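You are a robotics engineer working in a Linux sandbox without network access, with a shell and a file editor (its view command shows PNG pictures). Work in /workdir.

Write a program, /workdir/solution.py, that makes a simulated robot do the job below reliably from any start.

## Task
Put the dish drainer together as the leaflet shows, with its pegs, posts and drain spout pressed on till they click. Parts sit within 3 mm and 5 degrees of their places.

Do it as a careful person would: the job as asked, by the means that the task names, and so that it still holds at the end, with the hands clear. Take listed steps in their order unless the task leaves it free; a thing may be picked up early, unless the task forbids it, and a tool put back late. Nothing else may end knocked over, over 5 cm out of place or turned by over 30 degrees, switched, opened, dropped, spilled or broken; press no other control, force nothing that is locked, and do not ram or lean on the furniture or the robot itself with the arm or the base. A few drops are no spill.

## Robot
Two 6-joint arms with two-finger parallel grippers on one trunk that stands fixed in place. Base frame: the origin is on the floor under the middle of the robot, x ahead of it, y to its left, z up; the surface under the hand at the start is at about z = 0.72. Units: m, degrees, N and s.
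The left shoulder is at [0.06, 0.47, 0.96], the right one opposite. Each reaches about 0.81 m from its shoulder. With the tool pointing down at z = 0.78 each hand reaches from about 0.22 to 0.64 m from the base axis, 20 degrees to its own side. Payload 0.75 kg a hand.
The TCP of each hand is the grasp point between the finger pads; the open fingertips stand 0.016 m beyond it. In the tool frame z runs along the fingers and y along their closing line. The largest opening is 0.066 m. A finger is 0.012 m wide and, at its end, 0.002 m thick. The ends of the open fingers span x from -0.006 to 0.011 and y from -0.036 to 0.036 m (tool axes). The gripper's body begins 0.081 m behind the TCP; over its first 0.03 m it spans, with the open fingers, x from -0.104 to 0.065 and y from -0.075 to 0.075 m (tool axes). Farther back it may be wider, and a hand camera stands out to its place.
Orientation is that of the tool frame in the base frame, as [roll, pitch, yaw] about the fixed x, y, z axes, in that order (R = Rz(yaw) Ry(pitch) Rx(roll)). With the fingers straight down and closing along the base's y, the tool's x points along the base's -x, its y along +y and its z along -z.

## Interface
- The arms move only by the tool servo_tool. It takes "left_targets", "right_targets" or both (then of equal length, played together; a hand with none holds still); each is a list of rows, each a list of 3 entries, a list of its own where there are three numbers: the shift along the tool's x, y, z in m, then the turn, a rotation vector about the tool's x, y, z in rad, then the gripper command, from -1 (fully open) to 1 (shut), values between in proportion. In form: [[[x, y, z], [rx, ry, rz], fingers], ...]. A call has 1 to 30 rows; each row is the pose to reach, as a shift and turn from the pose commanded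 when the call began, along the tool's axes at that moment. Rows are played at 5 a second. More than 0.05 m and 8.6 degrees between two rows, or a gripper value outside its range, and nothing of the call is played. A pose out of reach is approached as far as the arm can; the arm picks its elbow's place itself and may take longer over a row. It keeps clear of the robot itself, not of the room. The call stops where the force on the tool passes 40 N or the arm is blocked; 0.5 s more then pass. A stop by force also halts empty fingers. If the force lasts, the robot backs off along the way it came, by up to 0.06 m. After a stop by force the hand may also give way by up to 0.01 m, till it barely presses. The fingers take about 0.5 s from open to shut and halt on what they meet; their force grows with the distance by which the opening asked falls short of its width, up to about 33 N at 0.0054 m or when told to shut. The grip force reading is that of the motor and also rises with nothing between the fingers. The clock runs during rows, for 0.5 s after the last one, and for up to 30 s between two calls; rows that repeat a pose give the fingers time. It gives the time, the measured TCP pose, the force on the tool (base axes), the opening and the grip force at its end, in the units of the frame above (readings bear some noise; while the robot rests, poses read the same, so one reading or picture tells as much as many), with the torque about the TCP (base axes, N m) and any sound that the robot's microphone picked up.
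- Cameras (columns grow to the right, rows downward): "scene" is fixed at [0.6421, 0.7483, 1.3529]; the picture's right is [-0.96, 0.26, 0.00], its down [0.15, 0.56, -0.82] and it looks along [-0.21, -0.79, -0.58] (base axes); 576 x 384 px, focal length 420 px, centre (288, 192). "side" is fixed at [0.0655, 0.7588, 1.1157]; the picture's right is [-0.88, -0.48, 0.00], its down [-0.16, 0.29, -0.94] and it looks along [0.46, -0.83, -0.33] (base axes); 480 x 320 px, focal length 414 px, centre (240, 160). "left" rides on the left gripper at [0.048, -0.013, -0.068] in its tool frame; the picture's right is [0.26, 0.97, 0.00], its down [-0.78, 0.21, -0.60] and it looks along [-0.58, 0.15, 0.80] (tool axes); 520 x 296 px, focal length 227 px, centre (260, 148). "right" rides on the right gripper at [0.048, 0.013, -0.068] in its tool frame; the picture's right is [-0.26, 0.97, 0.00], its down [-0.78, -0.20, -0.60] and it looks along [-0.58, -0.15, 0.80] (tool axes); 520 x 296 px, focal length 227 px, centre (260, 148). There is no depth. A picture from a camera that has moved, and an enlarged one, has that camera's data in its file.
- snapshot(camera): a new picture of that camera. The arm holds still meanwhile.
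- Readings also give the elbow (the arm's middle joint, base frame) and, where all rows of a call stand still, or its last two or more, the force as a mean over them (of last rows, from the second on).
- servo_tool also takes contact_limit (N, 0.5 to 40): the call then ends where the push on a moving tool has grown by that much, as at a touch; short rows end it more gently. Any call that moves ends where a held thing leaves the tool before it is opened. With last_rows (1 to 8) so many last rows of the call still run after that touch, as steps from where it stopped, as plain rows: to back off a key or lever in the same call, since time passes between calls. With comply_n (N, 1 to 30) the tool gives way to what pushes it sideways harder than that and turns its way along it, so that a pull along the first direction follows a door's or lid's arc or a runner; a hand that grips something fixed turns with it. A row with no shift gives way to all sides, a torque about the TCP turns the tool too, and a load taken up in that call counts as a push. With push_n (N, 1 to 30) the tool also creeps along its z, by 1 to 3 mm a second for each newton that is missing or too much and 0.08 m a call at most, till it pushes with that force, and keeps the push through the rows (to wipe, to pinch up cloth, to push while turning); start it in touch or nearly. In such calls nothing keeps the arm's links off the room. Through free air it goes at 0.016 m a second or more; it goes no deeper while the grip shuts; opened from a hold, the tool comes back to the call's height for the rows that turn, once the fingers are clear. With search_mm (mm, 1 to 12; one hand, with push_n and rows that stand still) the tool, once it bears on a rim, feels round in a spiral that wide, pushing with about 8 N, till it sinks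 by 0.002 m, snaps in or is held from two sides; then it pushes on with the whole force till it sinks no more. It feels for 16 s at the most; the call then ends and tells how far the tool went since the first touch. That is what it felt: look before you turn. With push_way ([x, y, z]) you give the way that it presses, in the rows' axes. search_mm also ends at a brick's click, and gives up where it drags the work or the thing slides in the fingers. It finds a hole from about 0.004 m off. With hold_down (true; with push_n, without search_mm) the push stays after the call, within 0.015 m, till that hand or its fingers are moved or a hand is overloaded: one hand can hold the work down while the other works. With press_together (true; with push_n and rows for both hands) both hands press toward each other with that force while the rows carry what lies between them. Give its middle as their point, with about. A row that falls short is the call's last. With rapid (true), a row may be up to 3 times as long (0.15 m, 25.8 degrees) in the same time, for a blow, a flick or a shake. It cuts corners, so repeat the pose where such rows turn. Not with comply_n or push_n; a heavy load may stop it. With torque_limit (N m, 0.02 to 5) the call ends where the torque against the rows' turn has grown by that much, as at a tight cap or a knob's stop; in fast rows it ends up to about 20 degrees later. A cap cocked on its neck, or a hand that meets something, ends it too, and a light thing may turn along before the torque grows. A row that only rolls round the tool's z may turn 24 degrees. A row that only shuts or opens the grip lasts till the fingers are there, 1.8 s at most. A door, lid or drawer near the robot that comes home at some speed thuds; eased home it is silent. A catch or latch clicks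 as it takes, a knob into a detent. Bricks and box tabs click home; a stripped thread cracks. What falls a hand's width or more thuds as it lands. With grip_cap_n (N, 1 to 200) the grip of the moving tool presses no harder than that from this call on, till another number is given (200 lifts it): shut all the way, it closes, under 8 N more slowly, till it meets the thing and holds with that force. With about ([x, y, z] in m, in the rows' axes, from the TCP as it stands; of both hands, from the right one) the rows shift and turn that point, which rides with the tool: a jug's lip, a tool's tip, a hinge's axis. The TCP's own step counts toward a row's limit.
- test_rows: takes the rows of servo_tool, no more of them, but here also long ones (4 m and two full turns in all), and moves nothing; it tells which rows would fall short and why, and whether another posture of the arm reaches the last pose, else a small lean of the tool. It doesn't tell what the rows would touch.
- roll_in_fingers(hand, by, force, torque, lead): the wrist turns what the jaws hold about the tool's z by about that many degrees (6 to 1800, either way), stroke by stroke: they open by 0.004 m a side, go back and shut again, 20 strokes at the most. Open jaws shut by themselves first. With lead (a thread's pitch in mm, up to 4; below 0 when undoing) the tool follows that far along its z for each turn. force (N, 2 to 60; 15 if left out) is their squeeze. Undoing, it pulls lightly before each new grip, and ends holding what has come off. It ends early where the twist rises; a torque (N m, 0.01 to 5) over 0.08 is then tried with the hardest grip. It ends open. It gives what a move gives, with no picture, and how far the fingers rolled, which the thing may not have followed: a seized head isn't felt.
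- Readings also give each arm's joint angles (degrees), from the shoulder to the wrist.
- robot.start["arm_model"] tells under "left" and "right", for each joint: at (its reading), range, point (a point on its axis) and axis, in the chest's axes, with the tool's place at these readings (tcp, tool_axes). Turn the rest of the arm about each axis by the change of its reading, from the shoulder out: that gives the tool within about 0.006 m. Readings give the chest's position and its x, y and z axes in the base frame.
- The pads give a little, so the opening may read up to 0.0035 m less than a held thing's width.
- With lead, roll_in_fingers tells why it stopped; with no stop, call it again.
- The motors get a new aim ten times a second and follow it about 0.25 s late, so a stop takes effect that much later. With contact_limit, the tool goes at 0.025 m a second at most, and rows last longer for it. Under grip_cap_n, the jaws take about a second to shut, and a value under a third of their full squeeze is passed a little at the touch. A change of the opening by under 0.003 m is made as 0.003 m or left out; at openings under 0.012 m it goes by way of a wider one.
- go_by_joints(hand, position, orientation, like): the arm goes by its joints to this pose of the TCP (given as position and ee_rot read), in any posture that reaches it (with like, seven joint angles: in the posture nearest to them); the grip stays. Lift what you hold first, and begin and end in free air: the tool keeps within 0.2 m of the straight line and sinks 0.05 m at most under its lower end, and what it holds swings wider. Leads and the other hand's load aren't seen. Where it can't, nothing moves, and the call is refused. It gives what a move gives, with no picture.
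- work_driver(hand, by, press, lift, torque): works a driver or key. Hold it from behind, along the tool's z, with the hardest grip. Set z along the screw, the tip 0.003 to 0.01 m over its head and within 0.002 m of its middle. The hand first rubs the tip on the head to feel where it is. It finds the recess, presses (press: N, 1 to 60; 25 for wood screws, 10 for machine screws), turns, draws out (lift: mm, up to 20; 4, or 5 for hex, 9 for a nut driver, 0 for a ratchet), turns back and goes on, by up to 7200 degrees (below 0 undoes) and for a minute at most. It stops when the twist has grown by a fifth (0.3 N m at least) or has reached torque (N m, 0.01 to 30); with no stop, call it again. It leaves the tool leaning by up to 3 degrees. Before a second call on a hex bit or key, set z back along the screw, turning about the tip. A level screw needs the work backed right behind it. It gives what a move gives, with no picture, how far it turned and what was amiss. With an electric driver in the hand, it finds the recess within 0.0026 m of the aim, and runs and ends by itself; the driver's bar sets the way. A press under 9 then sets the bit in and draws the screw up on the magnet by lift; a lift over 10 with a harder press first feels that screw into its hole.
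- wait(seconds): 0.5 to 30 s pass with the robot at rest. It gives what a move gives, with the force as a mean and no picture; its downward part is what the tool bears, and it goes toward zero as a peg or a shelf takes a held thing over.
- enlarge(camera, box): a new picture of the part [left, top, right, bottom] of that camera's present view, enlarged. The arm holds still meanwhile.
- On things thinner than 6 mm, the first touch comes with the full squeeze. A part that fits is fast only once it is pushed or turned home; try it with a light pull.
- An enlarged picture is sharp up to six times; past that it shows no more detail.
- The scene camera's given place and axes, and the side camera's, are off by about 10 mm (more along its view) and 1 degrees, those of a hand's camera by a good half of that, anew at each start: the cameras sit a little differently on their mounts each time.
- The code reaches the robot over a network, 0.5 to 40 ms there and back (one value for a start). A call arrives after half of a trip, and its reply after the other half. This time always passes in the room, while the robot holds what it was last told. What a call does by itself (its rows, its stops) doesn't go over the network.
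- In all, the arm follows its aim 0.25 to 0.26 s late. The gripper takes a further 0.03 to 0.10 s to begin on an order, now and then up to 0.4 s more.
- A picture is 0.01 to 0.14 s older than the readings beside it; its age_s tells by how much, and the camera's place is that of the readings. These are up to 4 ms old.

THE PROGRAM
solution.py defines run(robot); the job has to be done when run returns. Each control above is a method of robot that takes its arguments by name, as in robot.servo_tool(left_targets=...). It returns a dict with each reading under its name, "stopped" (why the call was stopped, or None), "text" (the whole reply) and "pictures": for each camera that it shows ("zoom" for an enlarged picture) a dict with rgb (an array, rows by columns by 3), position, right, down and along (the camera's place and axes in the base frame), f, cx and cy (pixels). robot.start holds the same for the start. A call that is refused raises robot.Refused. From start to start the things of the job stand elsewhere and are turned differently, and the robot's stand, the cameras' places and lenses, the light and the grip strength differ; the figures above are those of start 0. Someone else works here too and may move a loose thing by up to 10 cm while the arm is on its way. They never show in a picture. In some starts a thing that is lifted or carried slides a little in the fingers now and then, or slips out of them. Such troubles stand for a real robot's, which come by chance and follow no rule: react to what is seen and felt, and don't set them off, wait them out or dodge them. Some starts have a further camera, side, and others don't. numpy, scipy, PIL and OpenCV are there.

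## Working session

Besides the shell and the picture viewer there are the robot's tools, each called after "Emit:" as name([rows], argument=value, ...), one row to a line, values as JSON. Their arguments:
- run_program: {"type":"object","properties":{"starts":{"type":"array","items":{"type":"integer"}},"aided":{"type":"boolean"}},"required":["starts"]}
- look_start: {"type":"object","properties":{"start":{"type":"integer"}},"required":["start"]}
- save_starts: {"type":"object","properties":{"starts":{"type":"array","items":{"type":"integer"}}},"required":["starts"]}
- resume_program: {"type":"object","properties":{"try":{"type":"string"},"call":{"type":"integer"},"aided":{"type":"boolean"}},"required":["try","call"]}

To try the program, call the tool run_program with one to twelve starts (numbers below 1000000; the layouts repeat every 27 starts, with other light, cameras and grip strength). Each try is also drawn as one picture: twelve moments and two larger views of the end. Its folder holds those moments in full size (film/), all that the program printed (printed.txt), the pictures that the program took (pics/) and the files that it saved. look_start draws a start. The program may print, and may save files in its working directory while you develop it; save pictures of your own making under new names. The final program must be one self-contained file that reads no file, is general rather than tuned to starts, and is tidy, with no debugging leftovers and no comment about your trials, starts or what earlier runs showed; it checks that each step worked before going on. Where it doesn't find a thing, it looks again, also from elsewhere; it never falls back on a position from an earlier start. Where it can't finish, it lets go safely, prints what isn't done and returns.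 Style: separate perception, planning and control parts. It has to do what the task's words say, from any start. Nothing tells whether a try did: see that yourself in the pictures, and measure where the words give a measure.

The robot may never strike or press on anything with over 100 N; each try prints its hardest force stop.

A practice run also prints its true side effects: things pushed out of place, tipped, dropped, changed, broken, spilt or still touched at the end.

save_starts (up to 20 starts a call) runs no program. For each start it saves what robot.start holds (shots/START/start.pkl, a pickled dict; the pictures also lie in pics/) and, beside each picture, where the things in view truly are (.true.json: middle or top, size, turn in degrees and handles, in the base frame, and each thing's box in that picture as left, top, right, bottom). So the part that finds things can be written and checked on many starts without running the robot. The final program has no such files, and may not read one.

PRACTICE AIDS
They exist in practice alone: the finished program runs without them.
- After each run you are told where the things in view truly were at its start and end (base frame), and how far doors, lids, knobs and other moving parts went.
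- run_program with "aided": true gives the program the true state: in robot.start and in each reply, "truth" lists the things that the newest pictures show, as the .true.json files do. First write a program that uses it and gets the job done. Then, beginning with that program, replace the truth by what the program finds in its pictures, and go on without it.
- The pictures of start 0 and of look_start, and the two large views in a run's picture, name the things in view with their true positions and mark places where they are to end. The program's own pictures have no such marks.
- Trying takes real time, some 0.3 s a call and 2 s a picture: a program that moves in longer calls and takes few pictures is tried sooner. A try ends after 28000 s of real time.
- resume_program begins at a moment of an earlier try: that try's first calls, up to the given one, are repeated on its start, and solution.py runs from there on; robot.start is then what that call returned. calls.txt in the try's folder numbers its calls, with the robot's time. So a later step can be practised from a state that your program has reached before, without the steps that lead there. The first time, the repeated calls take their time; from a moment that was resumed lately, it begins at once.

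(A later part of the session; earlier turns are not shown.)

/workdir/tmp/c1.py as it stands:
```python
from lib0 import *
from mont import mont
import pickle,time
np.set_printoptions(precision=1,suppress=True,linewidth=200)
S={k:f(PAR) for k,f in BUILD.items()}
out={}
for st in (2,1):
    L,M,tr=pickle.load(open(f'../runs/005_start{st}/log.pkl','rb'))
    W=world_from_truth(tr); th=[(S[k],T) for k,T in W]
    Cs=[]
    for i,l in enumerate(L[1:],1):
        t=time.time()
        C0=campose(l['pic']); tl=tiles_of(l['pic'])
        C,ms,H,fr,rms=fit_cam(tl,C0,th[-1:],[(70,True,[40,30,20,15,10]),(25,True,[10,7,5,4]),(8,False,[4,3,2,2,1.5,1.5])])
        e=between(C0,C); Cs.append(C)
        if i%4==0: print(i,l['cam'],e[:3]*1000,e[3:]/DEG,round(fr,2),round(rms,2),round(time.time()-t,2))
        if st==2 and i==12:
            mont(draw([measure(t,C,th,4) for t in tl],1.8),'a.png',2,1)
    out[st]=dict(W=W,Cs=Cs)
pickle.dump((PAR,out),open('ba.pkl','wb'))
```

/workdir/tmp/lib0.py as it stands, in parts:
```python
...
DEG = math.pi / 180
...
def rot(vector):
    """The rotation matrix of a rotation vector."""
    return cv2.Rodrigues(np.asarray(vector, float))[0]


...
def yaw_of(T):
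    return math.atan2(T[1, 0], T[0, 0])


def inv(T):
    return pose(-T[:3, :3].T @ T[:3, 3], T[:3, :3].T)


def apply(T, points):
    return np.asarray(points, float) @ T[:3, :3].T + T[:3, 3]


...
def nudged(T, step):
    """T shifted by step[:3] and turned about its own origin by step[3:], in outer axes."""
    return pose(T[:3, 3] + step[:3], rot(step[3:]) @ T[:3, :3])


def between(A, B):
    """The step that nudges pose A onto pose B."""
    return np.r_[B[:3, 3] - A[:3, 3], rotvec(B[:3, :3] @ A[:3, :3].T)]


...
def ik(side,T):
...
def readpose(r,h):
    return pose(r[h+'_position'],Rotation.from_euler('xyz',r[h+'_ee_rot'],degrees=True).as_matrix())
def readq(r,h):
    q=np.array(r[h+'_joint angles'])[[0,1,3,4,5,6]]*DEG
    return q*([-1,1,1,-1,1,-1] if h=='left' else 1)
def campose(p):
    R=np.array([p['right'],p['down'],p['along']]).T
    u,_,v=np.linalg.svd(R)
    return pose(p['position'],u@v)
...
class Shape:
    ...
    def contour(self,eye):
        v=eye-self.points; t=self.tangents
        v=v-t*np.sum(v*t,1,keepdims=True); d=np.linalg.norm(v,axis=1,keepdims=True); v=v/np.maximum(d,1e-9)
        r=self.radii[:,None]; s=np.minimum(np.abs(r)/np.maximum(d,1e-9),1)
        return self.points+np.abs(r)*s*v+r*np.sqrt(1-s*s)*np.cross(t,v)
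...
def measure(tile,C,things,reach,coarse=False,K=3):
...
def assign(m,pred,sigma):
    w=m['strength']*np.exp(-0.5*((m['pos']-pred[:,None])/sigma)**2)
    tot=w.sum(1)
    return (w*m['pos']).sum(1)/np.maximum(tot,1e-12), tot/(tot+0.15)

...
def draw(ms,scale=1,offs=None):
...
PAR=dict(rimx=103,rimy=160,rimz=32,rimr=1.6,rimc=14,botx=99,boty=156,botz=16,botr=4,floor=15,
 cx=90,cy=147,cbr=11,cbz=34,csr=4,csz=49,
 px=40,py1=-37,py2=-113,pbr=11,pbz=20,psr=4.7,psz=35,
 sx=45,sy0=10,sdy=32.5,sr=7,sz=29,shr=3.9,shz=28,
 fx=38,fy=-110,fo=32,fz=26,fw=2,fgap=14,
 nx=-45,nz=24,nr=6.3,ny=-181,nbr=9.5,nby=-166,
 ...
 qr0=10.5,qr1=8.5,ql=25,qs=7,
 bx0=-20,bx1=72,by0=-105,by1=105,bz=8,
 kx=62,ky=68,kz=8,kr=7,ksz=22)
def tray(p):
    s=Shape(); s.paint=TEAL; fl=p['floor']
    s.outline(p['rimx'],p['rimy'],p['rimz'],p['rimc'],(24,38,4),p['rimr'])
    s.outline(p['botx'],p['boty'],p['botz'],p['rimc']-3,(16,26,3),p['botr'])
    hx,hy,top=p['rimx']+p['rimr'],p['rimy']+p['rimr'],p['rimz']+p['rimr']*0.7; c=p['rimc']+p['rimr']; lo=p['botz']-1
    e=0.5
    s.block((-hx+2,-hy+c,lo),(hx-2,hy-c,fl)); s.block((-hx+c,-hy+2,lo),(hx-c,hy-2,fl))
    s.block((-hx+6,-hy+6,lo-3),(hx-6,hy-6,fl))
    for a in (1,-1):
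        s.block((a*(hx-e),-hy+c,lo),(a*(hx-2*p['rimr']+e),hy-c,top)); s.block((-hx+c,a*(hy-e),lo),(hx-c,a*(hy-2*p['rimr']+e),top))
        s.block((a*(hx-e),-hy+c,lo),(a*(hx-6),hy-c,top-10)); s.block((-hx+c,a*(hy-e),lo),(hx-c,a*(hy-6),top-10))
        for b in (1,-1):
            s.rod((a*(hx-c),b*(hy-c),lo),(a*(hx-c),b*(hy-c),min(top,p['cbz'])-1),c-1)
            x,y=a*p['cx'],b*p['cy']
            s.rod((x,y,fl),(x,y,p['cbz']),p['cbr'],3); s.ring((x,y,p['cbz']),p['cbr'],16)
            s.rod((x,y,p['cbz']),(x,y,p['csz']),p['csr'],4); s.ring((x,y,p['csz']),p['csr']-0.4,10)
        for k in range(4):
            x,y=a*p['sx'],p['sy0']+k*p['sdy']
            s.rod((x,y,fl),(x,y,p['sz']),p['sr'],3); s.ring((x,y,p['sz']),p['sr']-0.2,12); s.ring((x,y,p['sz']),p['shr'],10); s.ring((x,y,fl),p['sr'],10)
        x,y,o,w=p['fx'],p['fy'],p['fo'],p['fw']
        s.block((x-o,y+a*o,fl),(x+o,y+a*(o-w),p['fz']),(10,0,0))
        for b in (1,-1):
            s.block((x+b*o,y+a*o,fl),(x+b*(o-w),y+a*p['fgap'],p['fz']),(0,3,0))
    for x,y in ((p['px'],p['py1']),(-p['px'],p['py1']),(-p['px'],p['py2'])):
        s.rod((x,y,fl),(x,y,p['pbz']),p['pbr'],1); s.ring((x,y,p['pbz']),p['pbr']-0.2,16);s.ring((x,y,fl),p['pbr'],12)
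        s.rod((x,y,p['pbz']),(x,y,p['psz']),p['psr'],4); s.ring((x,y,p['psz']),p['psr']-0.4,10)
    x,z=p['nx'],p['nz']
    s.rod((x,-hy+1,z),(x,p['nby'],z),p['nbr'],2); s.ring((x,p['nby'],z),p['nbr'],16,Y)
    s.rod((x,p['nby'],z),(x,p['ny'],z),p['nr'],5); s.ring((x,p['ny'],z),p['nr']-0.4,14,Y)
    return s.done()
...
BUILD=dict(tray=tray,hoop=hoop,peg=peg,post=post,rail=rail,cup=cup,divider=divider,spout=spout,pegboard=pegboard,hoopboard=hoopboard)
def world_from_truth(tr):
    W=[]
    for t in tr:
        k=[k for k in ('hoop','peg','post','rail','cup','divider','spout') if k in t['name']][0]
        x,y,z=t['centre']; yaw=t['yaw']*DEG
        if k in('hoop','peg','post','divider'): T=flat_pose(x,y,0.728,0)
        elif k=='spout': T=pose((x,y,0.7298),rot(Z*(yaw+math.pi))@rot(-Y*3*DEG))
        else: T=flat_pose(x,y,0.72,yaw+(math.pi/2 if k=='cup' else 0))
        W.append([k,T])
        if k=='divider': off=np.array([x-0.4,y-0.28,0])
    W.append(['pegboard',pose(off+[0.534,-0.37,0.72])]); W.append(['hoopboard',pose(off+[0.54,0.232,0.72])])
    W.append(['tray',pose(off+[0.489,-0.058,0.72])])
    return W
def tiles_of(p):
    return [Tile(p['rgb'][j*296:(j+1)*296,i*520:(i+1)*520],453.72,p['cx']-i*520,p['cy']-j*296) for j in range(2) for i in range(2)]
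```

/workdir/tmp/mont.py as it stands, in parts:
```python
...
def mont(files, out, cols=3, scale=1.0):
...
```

View /workdir/tmp/a.png

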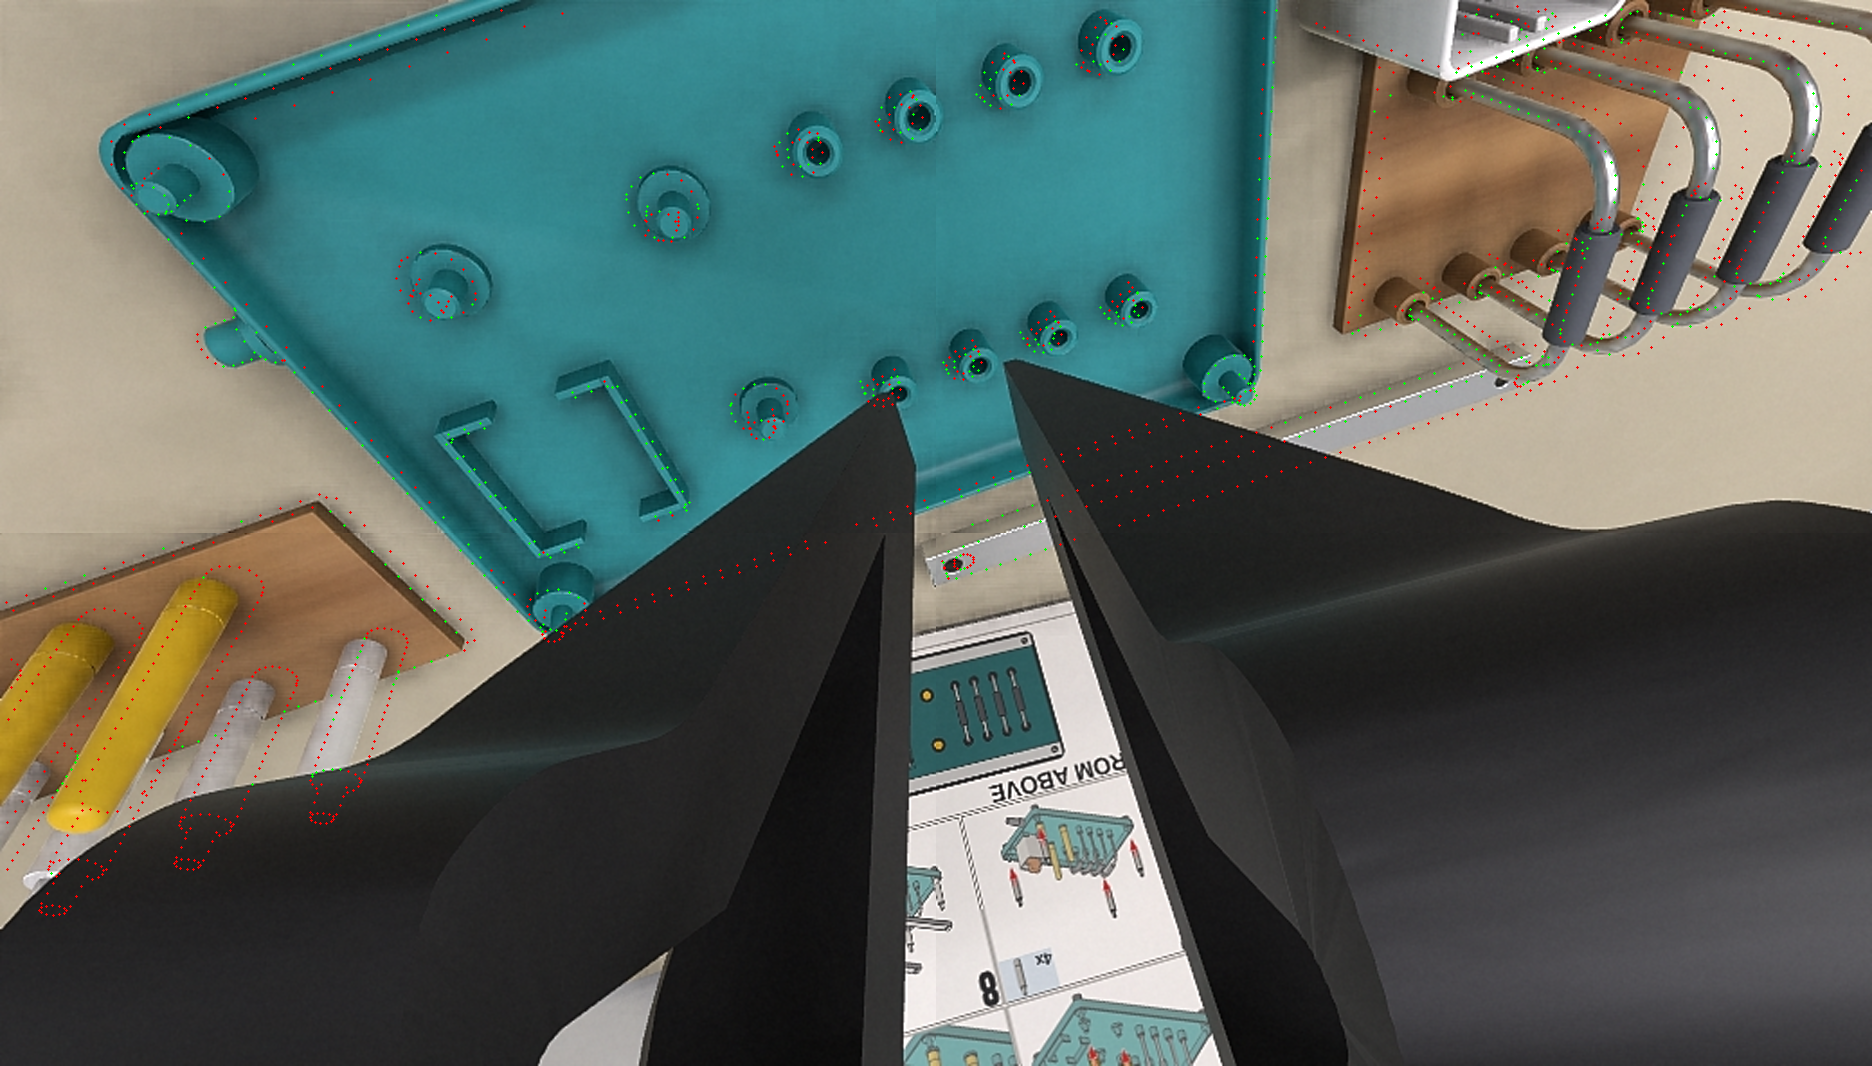

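```bash
cd /workdir; sed -i 's/0.489,-0.058/0.49,-0.05/; s/py1=-37,py2=-113/py1=-35,py2=-110/; s/sy0=10,sdy=32.5/sy0=13,sdy=32/; s/kx=62,ky=68/kx=62,ky=66/; s/bx0=-20,bx1=72,by0=-105,by1=105/bx0=-18,bx1=70,by0=-112,by1=112/' exp/models0.py; cat src/a_geom.py exp/kin0.py exp/eng0.py exp/models0.py > tmp/lib0.py; cd tmp; python3 c1.py >/dev/null; cat > ba.py <<'E'
from lib0 import *
from mont import mont
import pickle,time,sys
np.set_printoptions(precision=1,suppress=True,linewidth=200)
par,out=pickle.load(open('ba.pkl','rb'))
par={**PAR,**par}
exec(sys.argv[2]) if len(sys.argv)>2 else 0
D={}
for st in out:
    L,M,tr=pickle.load(open(f'../runs/005_start{st}/log.pkl','rb')); D[st]=L[1:]
names=list(PAR)
for reach,sigmas in eval(sys.argv[1]):
    S={k:f(par) for k,f in BUILD.items()}
    dS={k:[] for k in S}
    for j,nm in enumerate(names):
        p2=dict(par); p2[nm]+=0.01
        for k,f in BUILD.items():
            if "'"+nm+"'" not in __import__('inspect').getsource(f): continue
            dS[k].append((j,f(p2)))
    col=len(names); oc={}; cc={}
    for st in out:
        for i in range(len(out[st]['W'])): oc[st,i]=col; col+=6
        for i in range(len(D[st])): cc[st,i]=col; col+=6
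    blocks=[]
    for st in out:
        W=out[st]['W']; th=[(S[k],T) for k,T in W]
        for i,l in enumerate(D[st]):
            C=out[st]['Cs'][i]
            ms=[m for m in (measure(t,C,th,reach) for t in tiles_of(l['pic'])) if m]
            m={k:np.concatenate([x[k] for x in ms]) for k in ms[0] if k!='tile'}
            ok=m['strength'].max(1)>0; m={k:v[ok] for k,v in m.items()}
            J=np.zeros((len(m['P']),len(names)+6*len(W)+6))
            J[:,-6:]=-np.c_[m['grad'],np.cross(m['P']-C[:3,3],m['grad'])]
            for o,(k,T) in enumerate(W):
                sel=np.nonzero(m['own']==o)[0]
                if not len(sel): continue
                g=m['grad'][sel]; c0=len(names)+6*o
                J[sel,c0:c0+6]=np.c_[g,np.cross(m['P'][sel]-T[:3,3],g)]
                eye=apply(inv(T),C[:3,3])
                for j,s2 in dS[k]:
                    J[sel,j]=np.sum((apply(T,s2.contour(eye)[m['idx'][sel]])-m['P'][sel])*g,1)/0.01
            cols=np.r_[np.arange(len(names)),oc[st,0]+np.arange(6*len(W)),cc[st,i]+np.arange(6)]
            blocks.append((m,J.astype(np.float32),cols))
    w0=np.zeros(col); e0=np.zeros(col); w0[:len(names)]=1/1.0**2
    for st in out:
        for i,(k,T) in enumerate(out[st]['W']):
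            sg=np.full(6,1e-6)
            if k in('tray','rail','cup'): sg[[0,1,5]]=[2e-3,2e-3,0.02]
            if k=='spout': sg[:]=[2e-3]*3+[.03]*3
            w0[oc[st,i]:oc[st,i]+6]=1/sg**2
        for i,l in enumerate(D[st]):
            w0[cc[st,i]:cc[st,i]+6]=1/np.array([.008]*3+[3*DEG]*3)**2; e0[cc[st,i]:cc[st,i]+6]=between(out[st]['Cs'][i],campose(l['pic']))
    d=np.zeros(col)
    for sg in sigmas:
        H=np.diag(w0); b=w0*e0; stat=[]
        for m,J,cols in blocks:
            J=J.astype(float)
            pr=J@d[cols]; tg,w=assign(m,pr,sg); w2=w/sg**2/4
            H[np.ix_(cols,cols)]+=(J.T*w2)@J; b[cols]+=(J.T*w2)@tg
            stat.append(((w>0.5).sum(),(w>0.5).mean(),np.sqrt(np.average((tg-pr)**2,weights=w))))
        d=np.linalg.solve(H,b)
    for j,nm in enumerate(names): par[nm]+=d[j]
    for st in out:
        for i,w in enumerate(out[st]['W']): w[1]=nudged(w[1],d[oc[st,i]:oc[st,i]+6])
        for i in range(len(D[st])): out[st]['Cs'][i]=nudged(out[st]['Cs'][i],d[cc[st,i]:cc[st,i]+6])
    print(reach,np.mean(stat,0).round(3).tolist())
print(np.round(np.array(stat)[:,1]*100).astype(int))
print({k:round(float(v),2) for k,v in par.items()})
for st in out:
    for k,T in out[st]['W']:
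        if k in('tray','rail','cup','spout'): print(st,k,T[:3,3]*1000,round(yaw_of(T)/DEG,2))
pickle.dump((par,out),open('ba.pkl','wb'))
E
time python3 ba.py "[(14,[6,6,5,5,4,4])]*3+[(8,[4,3,3,2,2,2])]*3+[(5,[2,1.5,1.5,1,1,1])]*2"
cat > show.py <<'E'
from lib0 import *
from mont import mont
import pickle,sys
par,out=pickle.load(open('ba.pkl','rb')); par={**PAR,**par}
S={k:f(par) for k,f in BUILD.items()}; ims=[]; LL={}
for st,i,t in eval(sys.argv[1]):
    if st not in LL: LL[st]=pickle.load(open(f'../runs/005_start{st}/log.pkl','rb'))[0]
    th=[(S[k],T) for k,T in out[st]['W']]
    ims+=draw([measure(tiles_of(LL[st][i]['pic'])[t],out[st]['Cs'][i-1],th,4)],1.8)
mont(ims,'a.png',2,1)
E
python3 show.py "[(2,12,0),(2,12,1),(2,20,0),(2,28,1),(2,21,1),(2,15,0)]"
```

```text
14 [912.925, 0.915, 1.956]
14 [927.625, 0.924, 1.865]
14 [919.6, 0.928, 1.83]
8 [889.812, 0.917, 1.001]
8 [891.625, 0.928, 0.945]
8 [886.412, 0.93, 0.923]
5 [822.325, 0.883, 0.61]
5 [829.238, 0.878, 0.583]
[93 88 88 89 89 91 81 90 92 89 87 93 86 86 90 92 91 92 88 89 88 90 83 88 81 86 90 86 91 85 92 85 90 88 92 92 91 57 89 82 88 86 88 86 91 91 92 91 87 90 90 87 86 85 91 89 90 87 88 86 90 89 91 90 84 68
 85 92 84 89 91 85 87 92 90 85 88 88 91 84]
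{'rimx': 103.6, 'rimy': 158.46, 'rimz': 32.74, 'rimr': 0.92, 'rimc': 5.95, 'botx': 101.61, 'boty': 156.31, 'botz': 21.64, 'botr': 3.4, 'floor': 15.0, 'cx': 89.99, 'cy': 145.02, 'cbr': 10.88, 'cbz': 32.88, 'csr': 4.0, 'csz': 47.32, 'px': 40.01, 'py1': -34.0, 'py2': -108.03, 'pbr': 9.83, 'pbz': 14.05, 'psr': 4.85, 'psz': 34.06, 'sx': 45.04, 'sy0': 13.98, 'sdy': 32.0, 'sr': 7.27, 'sz': 32.14, 'shr': 3.44, 'shz': 28.0, 'fx': 32.56, 'fy': -111.47, 'fo': 30.11, 'fz': 26.96, 'fw': 0.0, 'fgap': 14.0, 'nx': -44.91, 'nz': 22.86, 'nr': 6.33, 'ny': -177.69, 'nbr': 10.06, 'nby': -164.03, 'hx': 44.98, 'hr': 2.87, 'hz': 87.44, 'hb': 22.45, 'hsr': 5.87, 'hsl': 19.87, 'gr0': 9.48, 'gz': 16.0, 'gr1': 7.24, 'gz1': 92.58, 'wr': 8.02, 'wz': 68.62, 'wpr': 4.11, 'wpz': 85.7, 'rl': 156.81, 'rw': 9.76, 'rh': 12.17, 'rhx': 148.56, 'rhr': 9.8, 'uw': 26.49, 'uh': 73.97, 'ur': 0.02, 'uc': 0.97, 'ugap': 4.19, 'urib': 26.37, 'uribz': 69.69, 'dw': 24.36, 'dt': 1.79, 'dz': 73.74, 'dgw': 13.41, 'dgt': 5.64, 'dh': 90.75, 'qr0': 11.72, 'qr1': 9.71, 'ql': 24.32, 'qs': 9.12, 'bx0': -19.09, 'bx1': 70.85, 'by0': -109.66, 'by1': 109.91, 'bz': 6.78, 'kx': 59.97, 'ky': 67.79, 'kz': 7.03, 'kr': 7.36, 'ksz': 24.14}
2 cup [441.7 164.1 720. ] 91.72
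2 rail [ 323.9 -106.9  720. ] -92.53
2 rail [654.2 108.5 720. ] -90.82
2 spout [ 410.9 -325.9  728.1] 30.86
2 tray [489.9 -50.  720. ] 0.01
1 cup [442.7 527.2 720. ] -36.64
1 rail [245.2 115.6 720. ] -90.06
1 rail [527.5 -67.8 720. ] 91.2
1 spout [ 593.  -156.   727.7] -141.08
1 tray [390. 100. 720.] 0.01
real	1m0.361s
user	1m8.905s
sys	0m0.263s
```

View /workdir/tmp/a.png

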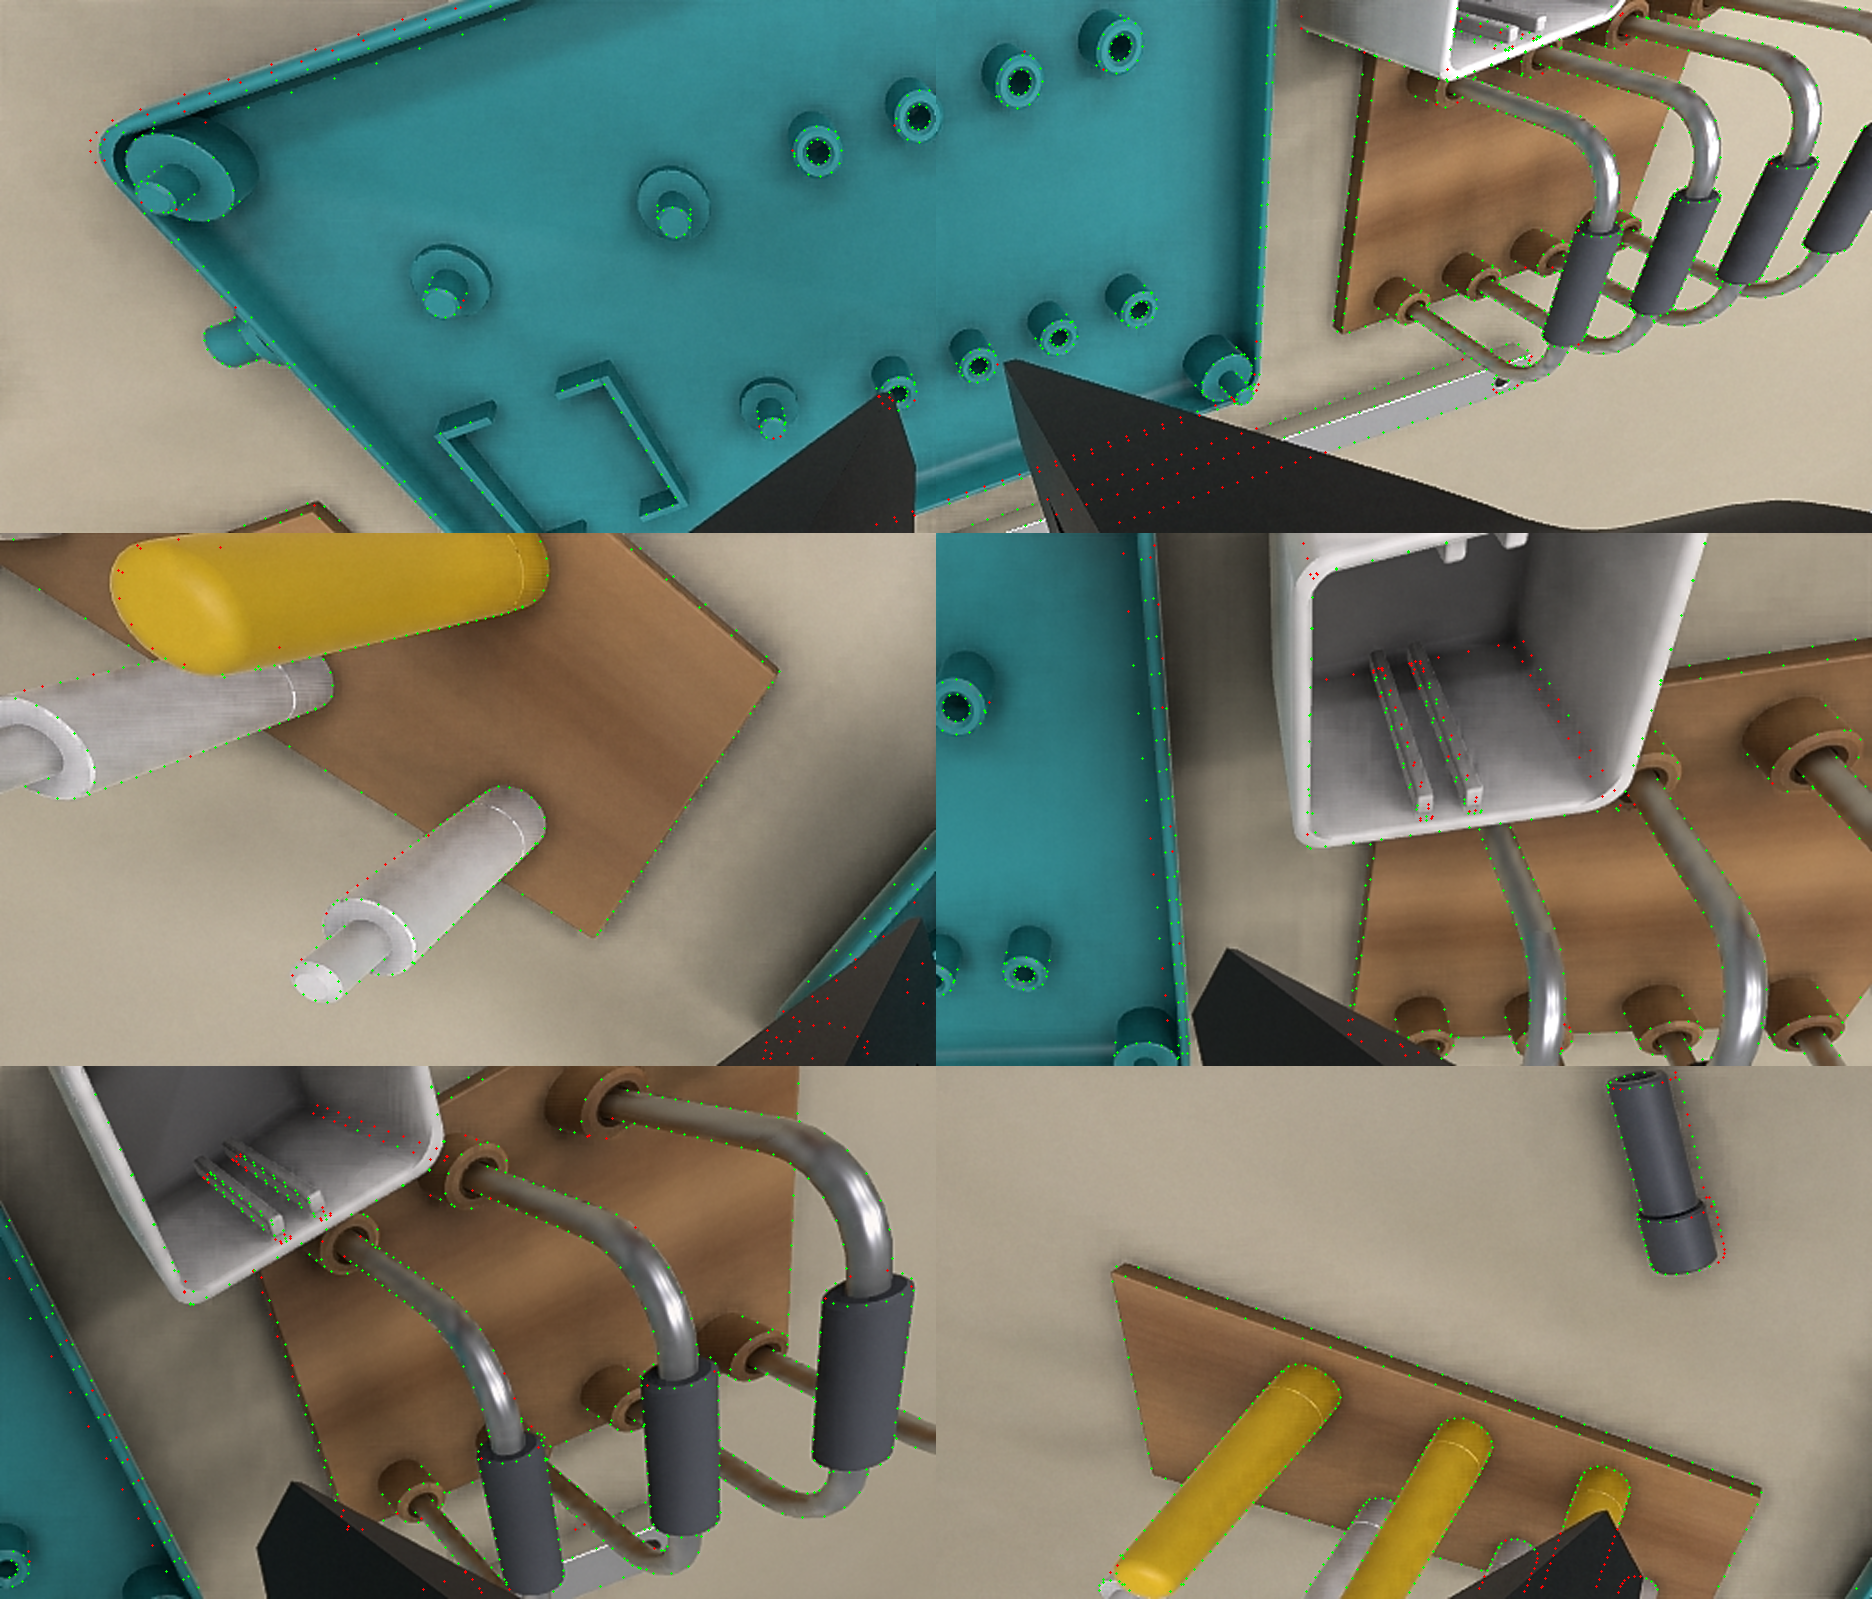

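```bash
cd /workdir; sed -i "s/lo=p\['botz'\]-1/lo=17/" exp/models0.py; cat src/a_geom.py exp/kin0.py exp/eng0.py exp/models0.py > tmp/lib0.py; cd tmp; sed -i "s/w0\[:len(names)\]=1\/1.0\*\*2/w0[:len(names)]=[1e8 if n in FIX else 1 for n in names]/; s/^par={\*\*PAR,\*\*par}/par={**PAR,**par}; FIX=[]/" ba.py
time python3 ba.py "[(6,[2,2,1.5,1.5,1.2])]*2+[(4,[1.2,1,1,0.8,0.8,0.8])]*3" "
par.update(rimx=103.5,rimy=158.5,rimz=32.5,rimr=1.5,rimc=13,botx=101,boty=156,botz=18,botr=4,floor=18,pbr=11,pbz=22,psz=35,cbz=34,csz=48,sz=33,fx=32,fy=-112,fo=31.5,fz=28,fw=2.5,nz=24,hz=88,bz=8,kz=8,ksz=25,wz=70,wpz=87.3,rhx=145,rhr=4.8,uw=28,uh=73.7,ur=1.3,uc=5,urib=22,uribz=69,dh=91.7,dz=74,qr0=10.5,qr1=8.5,ql=25,qs=8,gz1=93.5,gr1=7.2)
FIX=['bz','kz','hz','uw','qr0','ql','ur','rimr']
for st in out:
    out[st]['Cs']=[shifted(C,Z*0.0009) for C in out[st]['Cs']]
    for w in out[st]['W']:
        if w[0]=='spout': w[1][:3,3]={2:[.411,-.327,.730],1:[.593,-.156,.73]}[st]
        if w[0]=='cup': w[1][:3,3]={2:[.44,.163,.72],1:[.443,.529,.72]}[st]
"; python3 show.py "[(2,19,0),(2,13,0),(2,16,1),(2,28,1),(2,1,1),(2,15,0)]"
```

```text
6 [897.65, 0.89, 0.686]
6 [862.762, 0.89, 0.683]
4 [807.038, 0.85, 0.537]
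4 [803.6, 0.849, 0.535]
4 [804.588, 0.849, 0.535]
[85 84 85 90 87 87 81 86 88 85 88 90 82 88 88 89 88 91 86 83 87 86 84 89 79 84 87 86 89 87 89 81 83 85 87 87 87 49 87 81 87 80 86 81 90 90 83 87 89 87 87 84 83 80 89 91 86 84 85 86 84 87 82 86 83 59
 77 89 86 85 87 87 86 86 84 81 86 85 87 82]
{'rimx': 103.59, 'rimy': 158.35, 'rimz': 32.42, 'rimr': 1.5, 'rimc': 11.29, 'botx': 101.65, 'boty': 156.67, 'botz': 21.82, 'botr': 3.07, 'floor': 16.04, 'cx': 89.98, 'cy': 145.0, 'cbr': 10.89, 'cbz': 33.4, 'csr': 4.02, 'csz': 47.81, 'px': 39.98, 'py1': -33.99, 'py2': -107.95, 'pbr': 10.89, 'pbz': 20.21, 'psr': 4.87, 'psz': 34.56, 'sx': 45.02, 'sy0': 13.98, 'sdy': 32.0, 'sr': 7.33, 'sz': 32.72, 'shr': 3.44, 'shz': 28.0, 'fx': 32.4, 'fy': -111.42, 'fo': 30.09, 'fz': 27.66, 'fw': -0.0, 'fgap': 14.0, 'nx': -44.89, 'nz': 23.38, 'nr': 6.35, 'ny': -177.58, 'nbr': 10.08, 'nby': -163.94, 'hx': 44.97, 'hr': 2.89, 'hz': 88.0, 'hb': 22.38, 'hsr': 5.88, 'hsl': 19.8, 'gr0': 9.45, 'gz': 16.0, 'gr1': 7.19, 'gz1': 94.67, 'wr': 8.02, 'wz': 68.96, 'wpr': 4.15, 'wpz': 86.11, 'rl': 156.8, 'rw': 9.77, 'rh': 12.62, 'rhx': 145.12, 'rhr': 4.95, 'uw': 28.0, 'uh': 74.25, 'ur': 1.3, 'uc': 5.79, 'ugap': 4.04, 'urib': 21.11, 'uribz': 71.35, 'dw': 24.08, 'dt': 1.83, 'dz': 74.17, 'dgw': 13.27, 'dgt': 5.62, 'dh': 91.23, 'qr0': 10.5, 'qr1': 8.29, 'ql': 25.0, 'qs': 9.61, 'bx0': -19.25, 'bx1': 70.1, 'by0': -108.79, 'by1': 110.01, 'bz': 8.0, 'kx': 59.85, 'ky': 67.74, 'kz': 8.0, 'kr': 7.38, 'ksz': 24.73}
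2 cup [440.6 162.9 720. ] 92.21
2 rail [ 323.8 -106.8  720. ] -92.54
2 rail [654.3 108.4 720. ] -90.86
2 spout [ 411.  -327.2  729.5] 31.53
2 tray [489.9 -50.  720. ] 0.0
1 cup [443. 530. 720.] -36.83
1 rail [245.1 115.7 720. ] -90.06
1 rail [527.3 -67.7 720. ] 91.23
1 spout [ 593.5 -156.4  729.1] -142.25
1 tray [389.9 100.  720. ] 0.01
real	0m38.795s
user	0m44.004s
sys	0m0.295s
```

View /workdir/tmp/a.png

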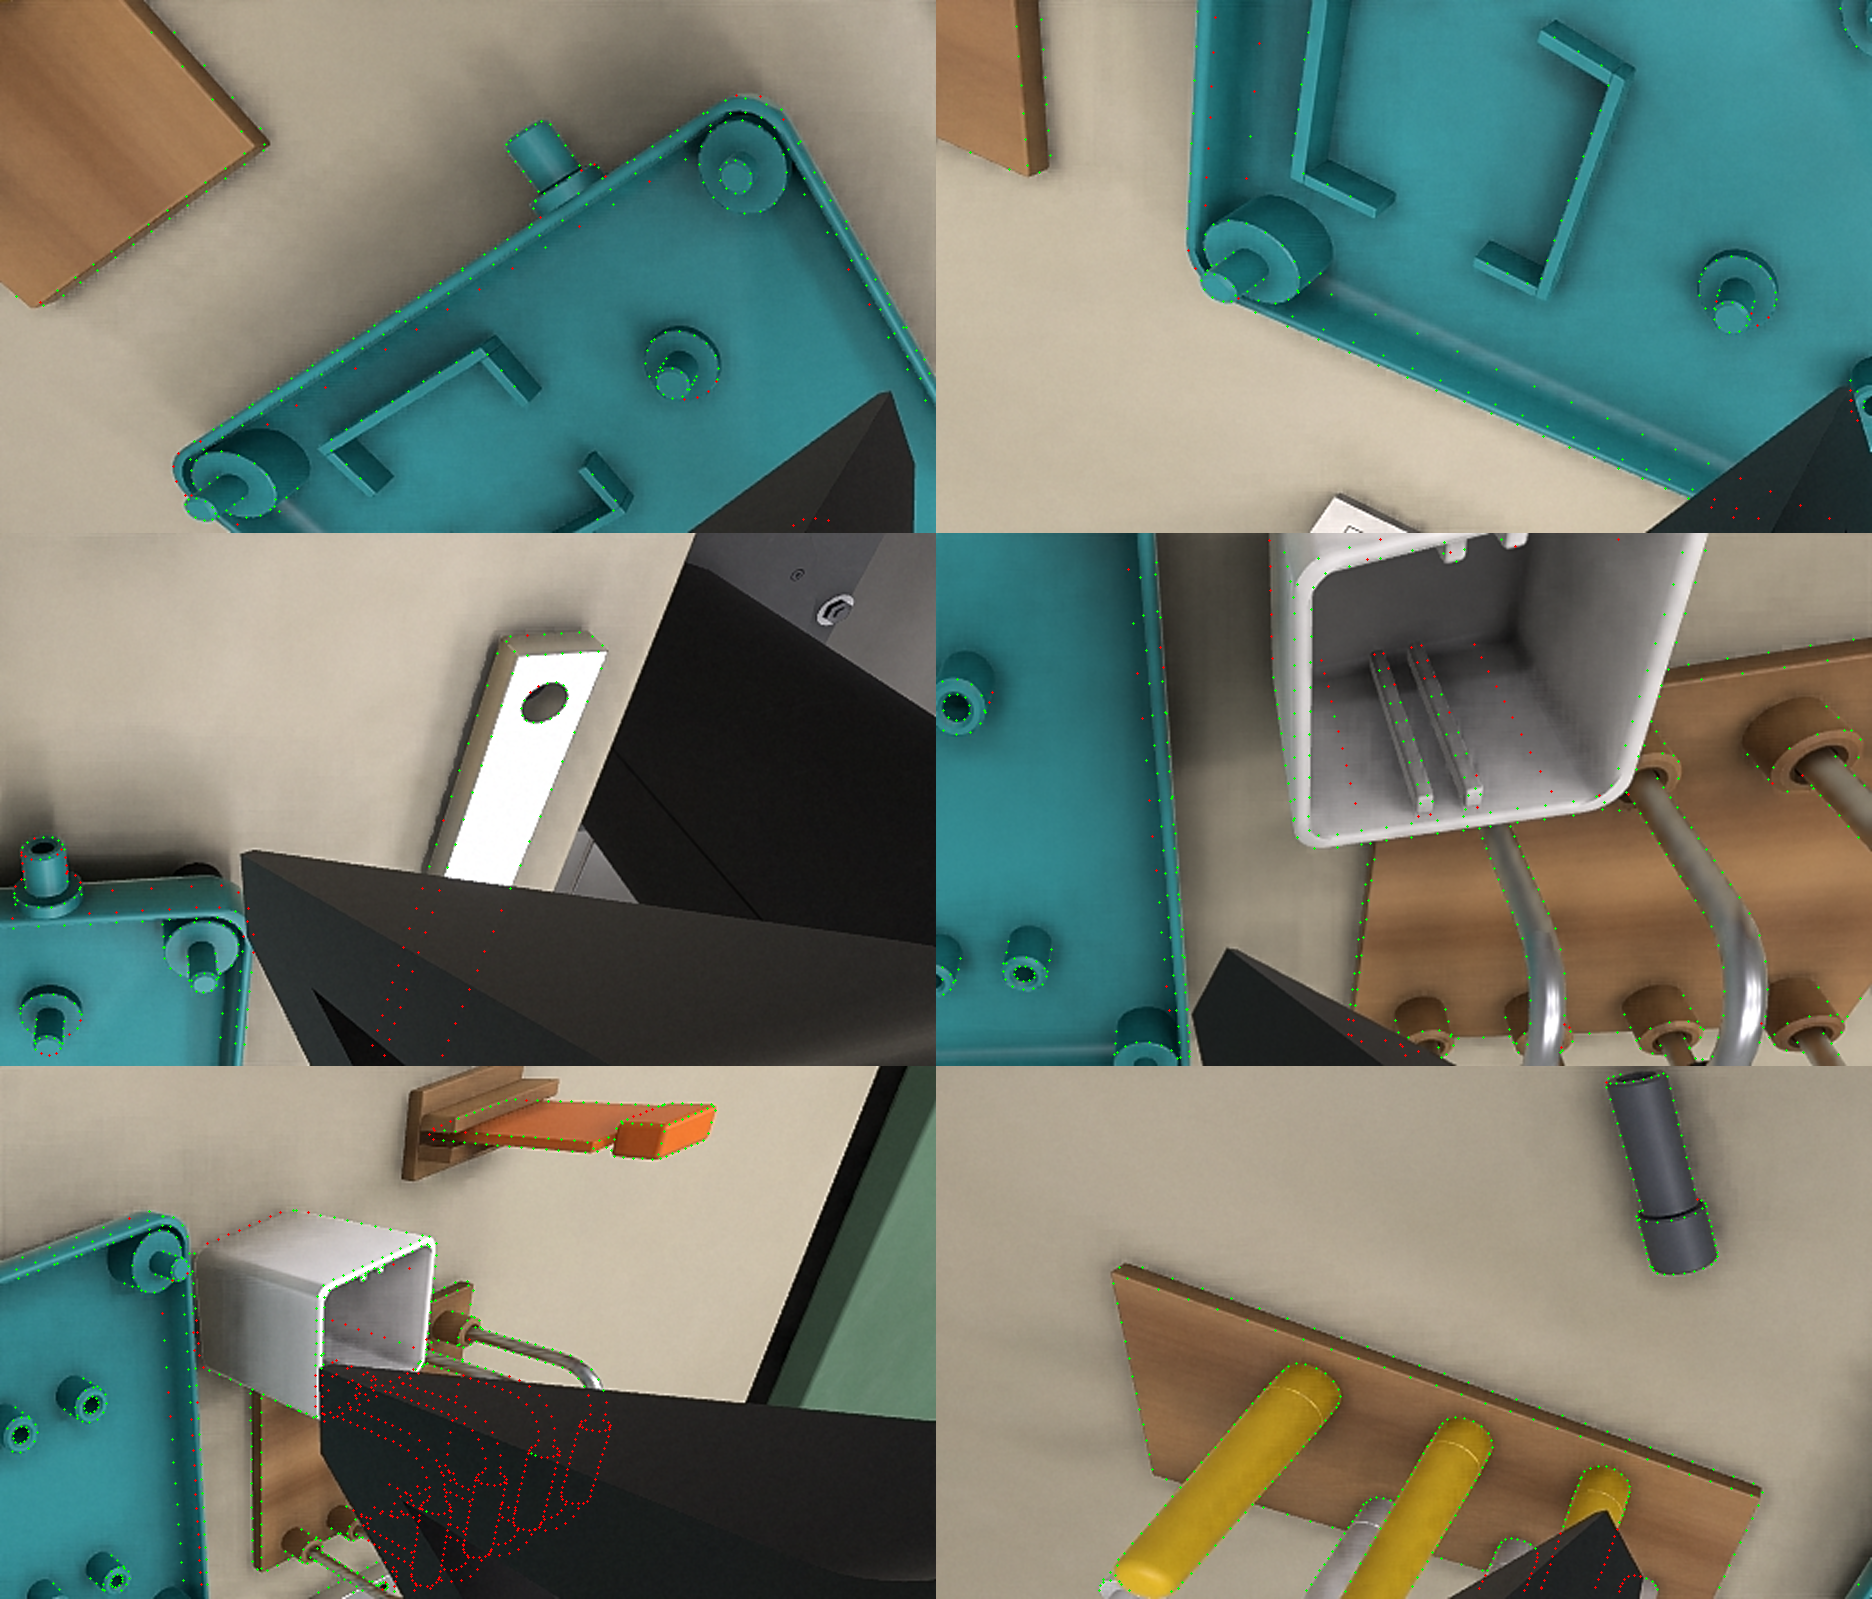

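```bash
cd /workdir/tmp; cat > err.py <<'E'
from lib0 import *
import pickle,sys
np.set_printoptions(precision=2,suppress=True,linewidth=220)
par,out=pickle.load(open('ba.pkl','rb'))
data={}
for st in out:
    L=pickle.load(open(f'../runs/005_start{st}/log.pkl','rb'))[0][1:]
    for i,l in enumerate(L):
        if (st,i) in((2,37),(1,25)): continue
        h=l['cam']; T=readpose(l['read'],h)
        data.setdefault((st,h),[]).append(dict(T=T,q=ik(h,T),qr=readq(l['read'],h),qc=ik(h,l['cmd']),Cr=campose(l['pic']),C=out[st]['Cs'][i],f=l['read'][h+'_mean force'],w=l['read'][h+'_gripper_width'],i=i))
pickle.dump(data,open('err.pkl','wb'))
for k in [(2,'right'),(1,'left')]:
    M0=np.array([0.048,0.013 if k[1]=='right' else -0.013,-0.068])
    for d in data[k]:
        Mn=inv(d['T'])@d['Cr']; Mn[:3,3]=M0
        Tt=d['C']@inv(Mn); e=between(d['T'],Tt); Rz=rot(Z*d['q'][0])
        print(np.round(d['q']/DEG),(d['Cr'][:3,3]-apply(d['T'],M0))*1000,'| e',Rz.T@e[:3]*1000,Rz.T@e[3:]/DEG,'tool',d['T'][:3,:3].T@e[3:]/DEG)
E
python3 err.py
```

```text
[50. 17. 90. 17. 52. 39.] [ 0.93 -1.15 -0.83] | e [-2.61 -4.84 -3.35] [ 0.94  0.07 -0.39] tool [-0.55  0.5   0.7 ]
[ 43.   5. 110.  -6.  47.   8.] [ 0.9  -0.85 -0.42] | e [-0.93 -6.29 -2.75] [ 1.15  0.27 -0.49] tool [-0.92  0.39  0.8 ]
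[ 18.  34.  61.   3.  90. -46.] [ 0.85 -0.74 -0.71] | e [ 2.81 -3.2  -2.52] [ 1.62  0.55 -0.11] tool [-1.54 -0.77 -0.01]
[45. 43. 50.  2. 98. 43.] [ 1.09 -1.66 -0.64] | e [-3.28 -5.55 -0.85] [ 1.3   0.3  -0.05] tool [-0.73  1.09 -0.19]
[ 51.  30.  77.  -4.  66. 112.] [ 0.42 -1.65 -0.84] | e [-5.18 -2.1  -2.39] [ 0.92  0.61 -0.43] tool [0.91 0.58 0.49]
[48. 30. 81. -2. 40. 85.] [ 0.71 -1.42 -0.76] | e [-3.57 -5.32 -4.2 ] [ 0.85  0.43 -0.6 ] tool [0.39 0.52 0.92]
[ 46.  24.  86.  -2.  58. -39.] [ 0.57 -0.79 -0.5 ] | e [ 1.96 -5.68 -1.85] [ 1.57  0.54 -0.27] tool [-1.48 -0.53  0.59]
[46. 24. 93. 17. 40. 44.] [ 0.88 -1.46 -1.09] | e [-2.4  -5.57 -3.47] [ 0.93  0.19 -0.54] tool [-0.32  0.54  0.89]
[ 55.  18. 100. -13.  47. -10.] [ 1.17 -0.49 -0.52] | e [-0.01 -6.75 -2.06] [ 1.18  0.34 -0.53] tool [-1.08  0.12  0.77]
[ 45.  39.  66.  -4.  66. -40.] [ 0.72 -0.42 -0.46] | e [ 2.27 -5.11 -1.66] [ 1.47  0.51 -0.32] tool [-1.4  -0.53  0.52]
[47. 18. 88. -0. 81. 46.] [ 0.91 -1.64 -0.6 ] | e [-3.47 -4.94 -1.01] [ 1.2   0.38 -0.35] tool [-0.58  1.16  0.2 ]
[50. 33. 62.  0. 70. 50.] [ 1.24 -1.41 -0.67] | e [-3.34 -5.8  -2.92] [ 1.07  0.22 -0.19] tool [-0.47  0.89  0.45]
[45. 45. 53. -3. 77. -0.] [ 1.56 -0.93 -0.61] | e [ 0.06 -6.43 -1.73] [ 1.32  0.33 -0.19] tool [-1.3   0.33  0.3 ]
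[57. 24. 81. -1. 76. 29.] [ 1.12 -1.18 -0.67] | e [-3.27 -5.7  -2.09] [ 1.19  0.21 -0.32] tool [-0.95  0.76  0.28]
[ 34.  -1. 118.  -3.  53.  -5.] [ 1.11 -0.96 -0.71] | e [-0.07 -5.38 -2.71] [ 1.29  0.3  -0.46] tool [-1.23  0.19  0.66]
[ 24.  10. 111.   6.  48. -77.] [ 0.79 -0.36 -0.61] | e [ 3.26 -1.61 -1.7 ] [ 1.37  0.6  -0.49] tool [-0.87 -1.05  0.79]
[53. 21. 89. -8. 53. 51.] [ 1.23 -1.18 -0.66] | e [-3.64 -6.46 -3.12] [ 0.96  0.25 -0.47] tool [-0.31  0.79  0.7 ]
[ 37.  20.  89.   1.  53. -44.] [ 1.35 -0.67 -0.27] | e [ 2.85 -4.98 -1.61] [ 1.45  0.49 -0.32] tool [-1.26 -0.54  0.74]
[ 44.  24.  86.   1.  76. -33.] [ 0.86 -0.63 -0.71] | e [ 1.14 -4.41 -2.12] [ 1.53  0.4  -0.4 ] tool [-1.53 -0.51  0.25]
[ 29.  36.  73.   0.  73. -27.] [ 1.02 -0.78 -1.11] | e [ 1.45 -4.53 -2.33] [ 1.46  0.41 -0.38] tool [-1.49 -0.3   0.34]
[-42.   7. 118. -12.  42.  -6.] [ 1.85  0.39 -0.15] | e [12.66  1.75 -3.29] [-1.61 -1.49  3.1 ] tool [ 1.29 -1.68 -3.16]
[-43.  26.  79.  -1.  69.  47.] [ 1.57 -0.27  0.04] | e [10.89 -8.44 -5.41] [-2.46 -1.6   2.18] tool [ 0.35 -2.75 -2.39]
[-54.  10. 106.   1.  64. -24.] [ 1.43  0.18 -0.2 ] | e [ 9.75  0.03 -6.85] [-1.55 -1.64  2.56] tool [ 2.07 -0.85 -2.58]
[-54.   9. 110.  -4.  49.  50.] [ 1.46 -0.05 -0.14] | e [12.5  -8.77 -2.97] [-2.38 -1.61  2.62] tool [-0.1  -2.49 -2.99]
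[-58.   4. 116.   0.  65. -45.] [1.5  0.58 0.01] | e [ 6.69  1.17 -7.81] [-1.28 -1.43  2.65] tool [ 2.07  0.04 -2.53]
[-28.  22.  82.   0.  85.  78.] [ 1.32 -0.28  0.02] | e [  4.58 -11.83  -9.06] [-2.5  -1.3   2.15] tool [-0.66 -3.02 -1.74]
[-56. -33. 143.  17.  53.  -7.] [ 1.55  0.17 -0.09] | e [11.76 -3.88 -2.71] [-2.2  -1.9   1.89] tool [ 1.4  -1.36 -2.87]
[-36.   4. 116.  -1.  70.  66.] [ 1.21 -0.35  0.08] | e [  6.68 -12.72  -7.99] [-2.18 -1.44  2.72] tool [-0.28 -3.   -2.26]
[-12.  -9. 128.  -3.  45.  95.] [ 1.37 -0.22  0.03] | e [  5.73 -10.43  -3.92] [-2.68 -1.25  2.49] tool [-1.45 -1.8  -3.1 ]
[-29. -11. 135.   4.  33.  68.] [ 1.35 -0.21  0.23] | e [ 9.03 -9.07 -2.44] [-2.62 -1.51  2.46] tool [-0.85 -1.82 -3.33]
[-63.  24.  85.   6.  54. -98.] [ 1.35  1.01 -0.53] | e [ 1.22  5.72 -6.72] [-1.89 -1.09  2.31] tool [ 0.75  1.2  -2.85]
[-24.  23.  82.   3.  88.  74.] [ 1.25 -0.27  0.27] | e [  3.28 -11.21  -9.62] [-2.41 -1.53  2.2 ] tool [-0.64 -3.11 -1.7 ]
[-46.  14.  94.   0.  71. -28.] [1.7  0.65 0.14] | e [ 8.62  1.38 -6.52] [-1.7  -1.56  2.29] tool [ 2.18 -0.6  -2.34]
[-55.  19.  85.   5.  64. -75.] [1.22 0.85 0.04] | e [ 3.35  5.53 -6.05] [-1.84 -1.28  2.18] tool [ 1.45  0.99 -2.58]
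[-55.   2. 127.   9.  26. -55.] [1.55 0.82 0.07] | e [ 8.68  6.33 -2.31] [-1.75 -1.47  2.92] tool [ 1.14 -0.61 -3.48]
[-63.   2. 123.   1.  46.  25.] [ 1.38 -0.21  0.02] | e [13.83 -6.74 -4.38] [-1.96 -1.75  2.8 ] tool [ 0.56 -2.18 -3.12]
[-24. -20. 145.  -1.  47.  68.] [ 1.46 -0.35 -0.14] | e [  8.2  -11.42  -4.84] [-2.34 -1.58  2.77] tool [-0.74 -2.41 -3.05]
[-58.  20.  95.   5.  56. -14.] [1.82 0.17 0.02] | e [11.74  0.52 -5.06] [-1.86 -1.77  2.47] tool [ 1.75 -1.26 -2.84]
[-34.  13.  95.   4.  84.  79.] [ 1.06  0.01 -0.02] | e [  3.29 -12.23  -9.73] [-2.52 -1.49  2.28] tool [-0.82 -3.15 -1.79]
```

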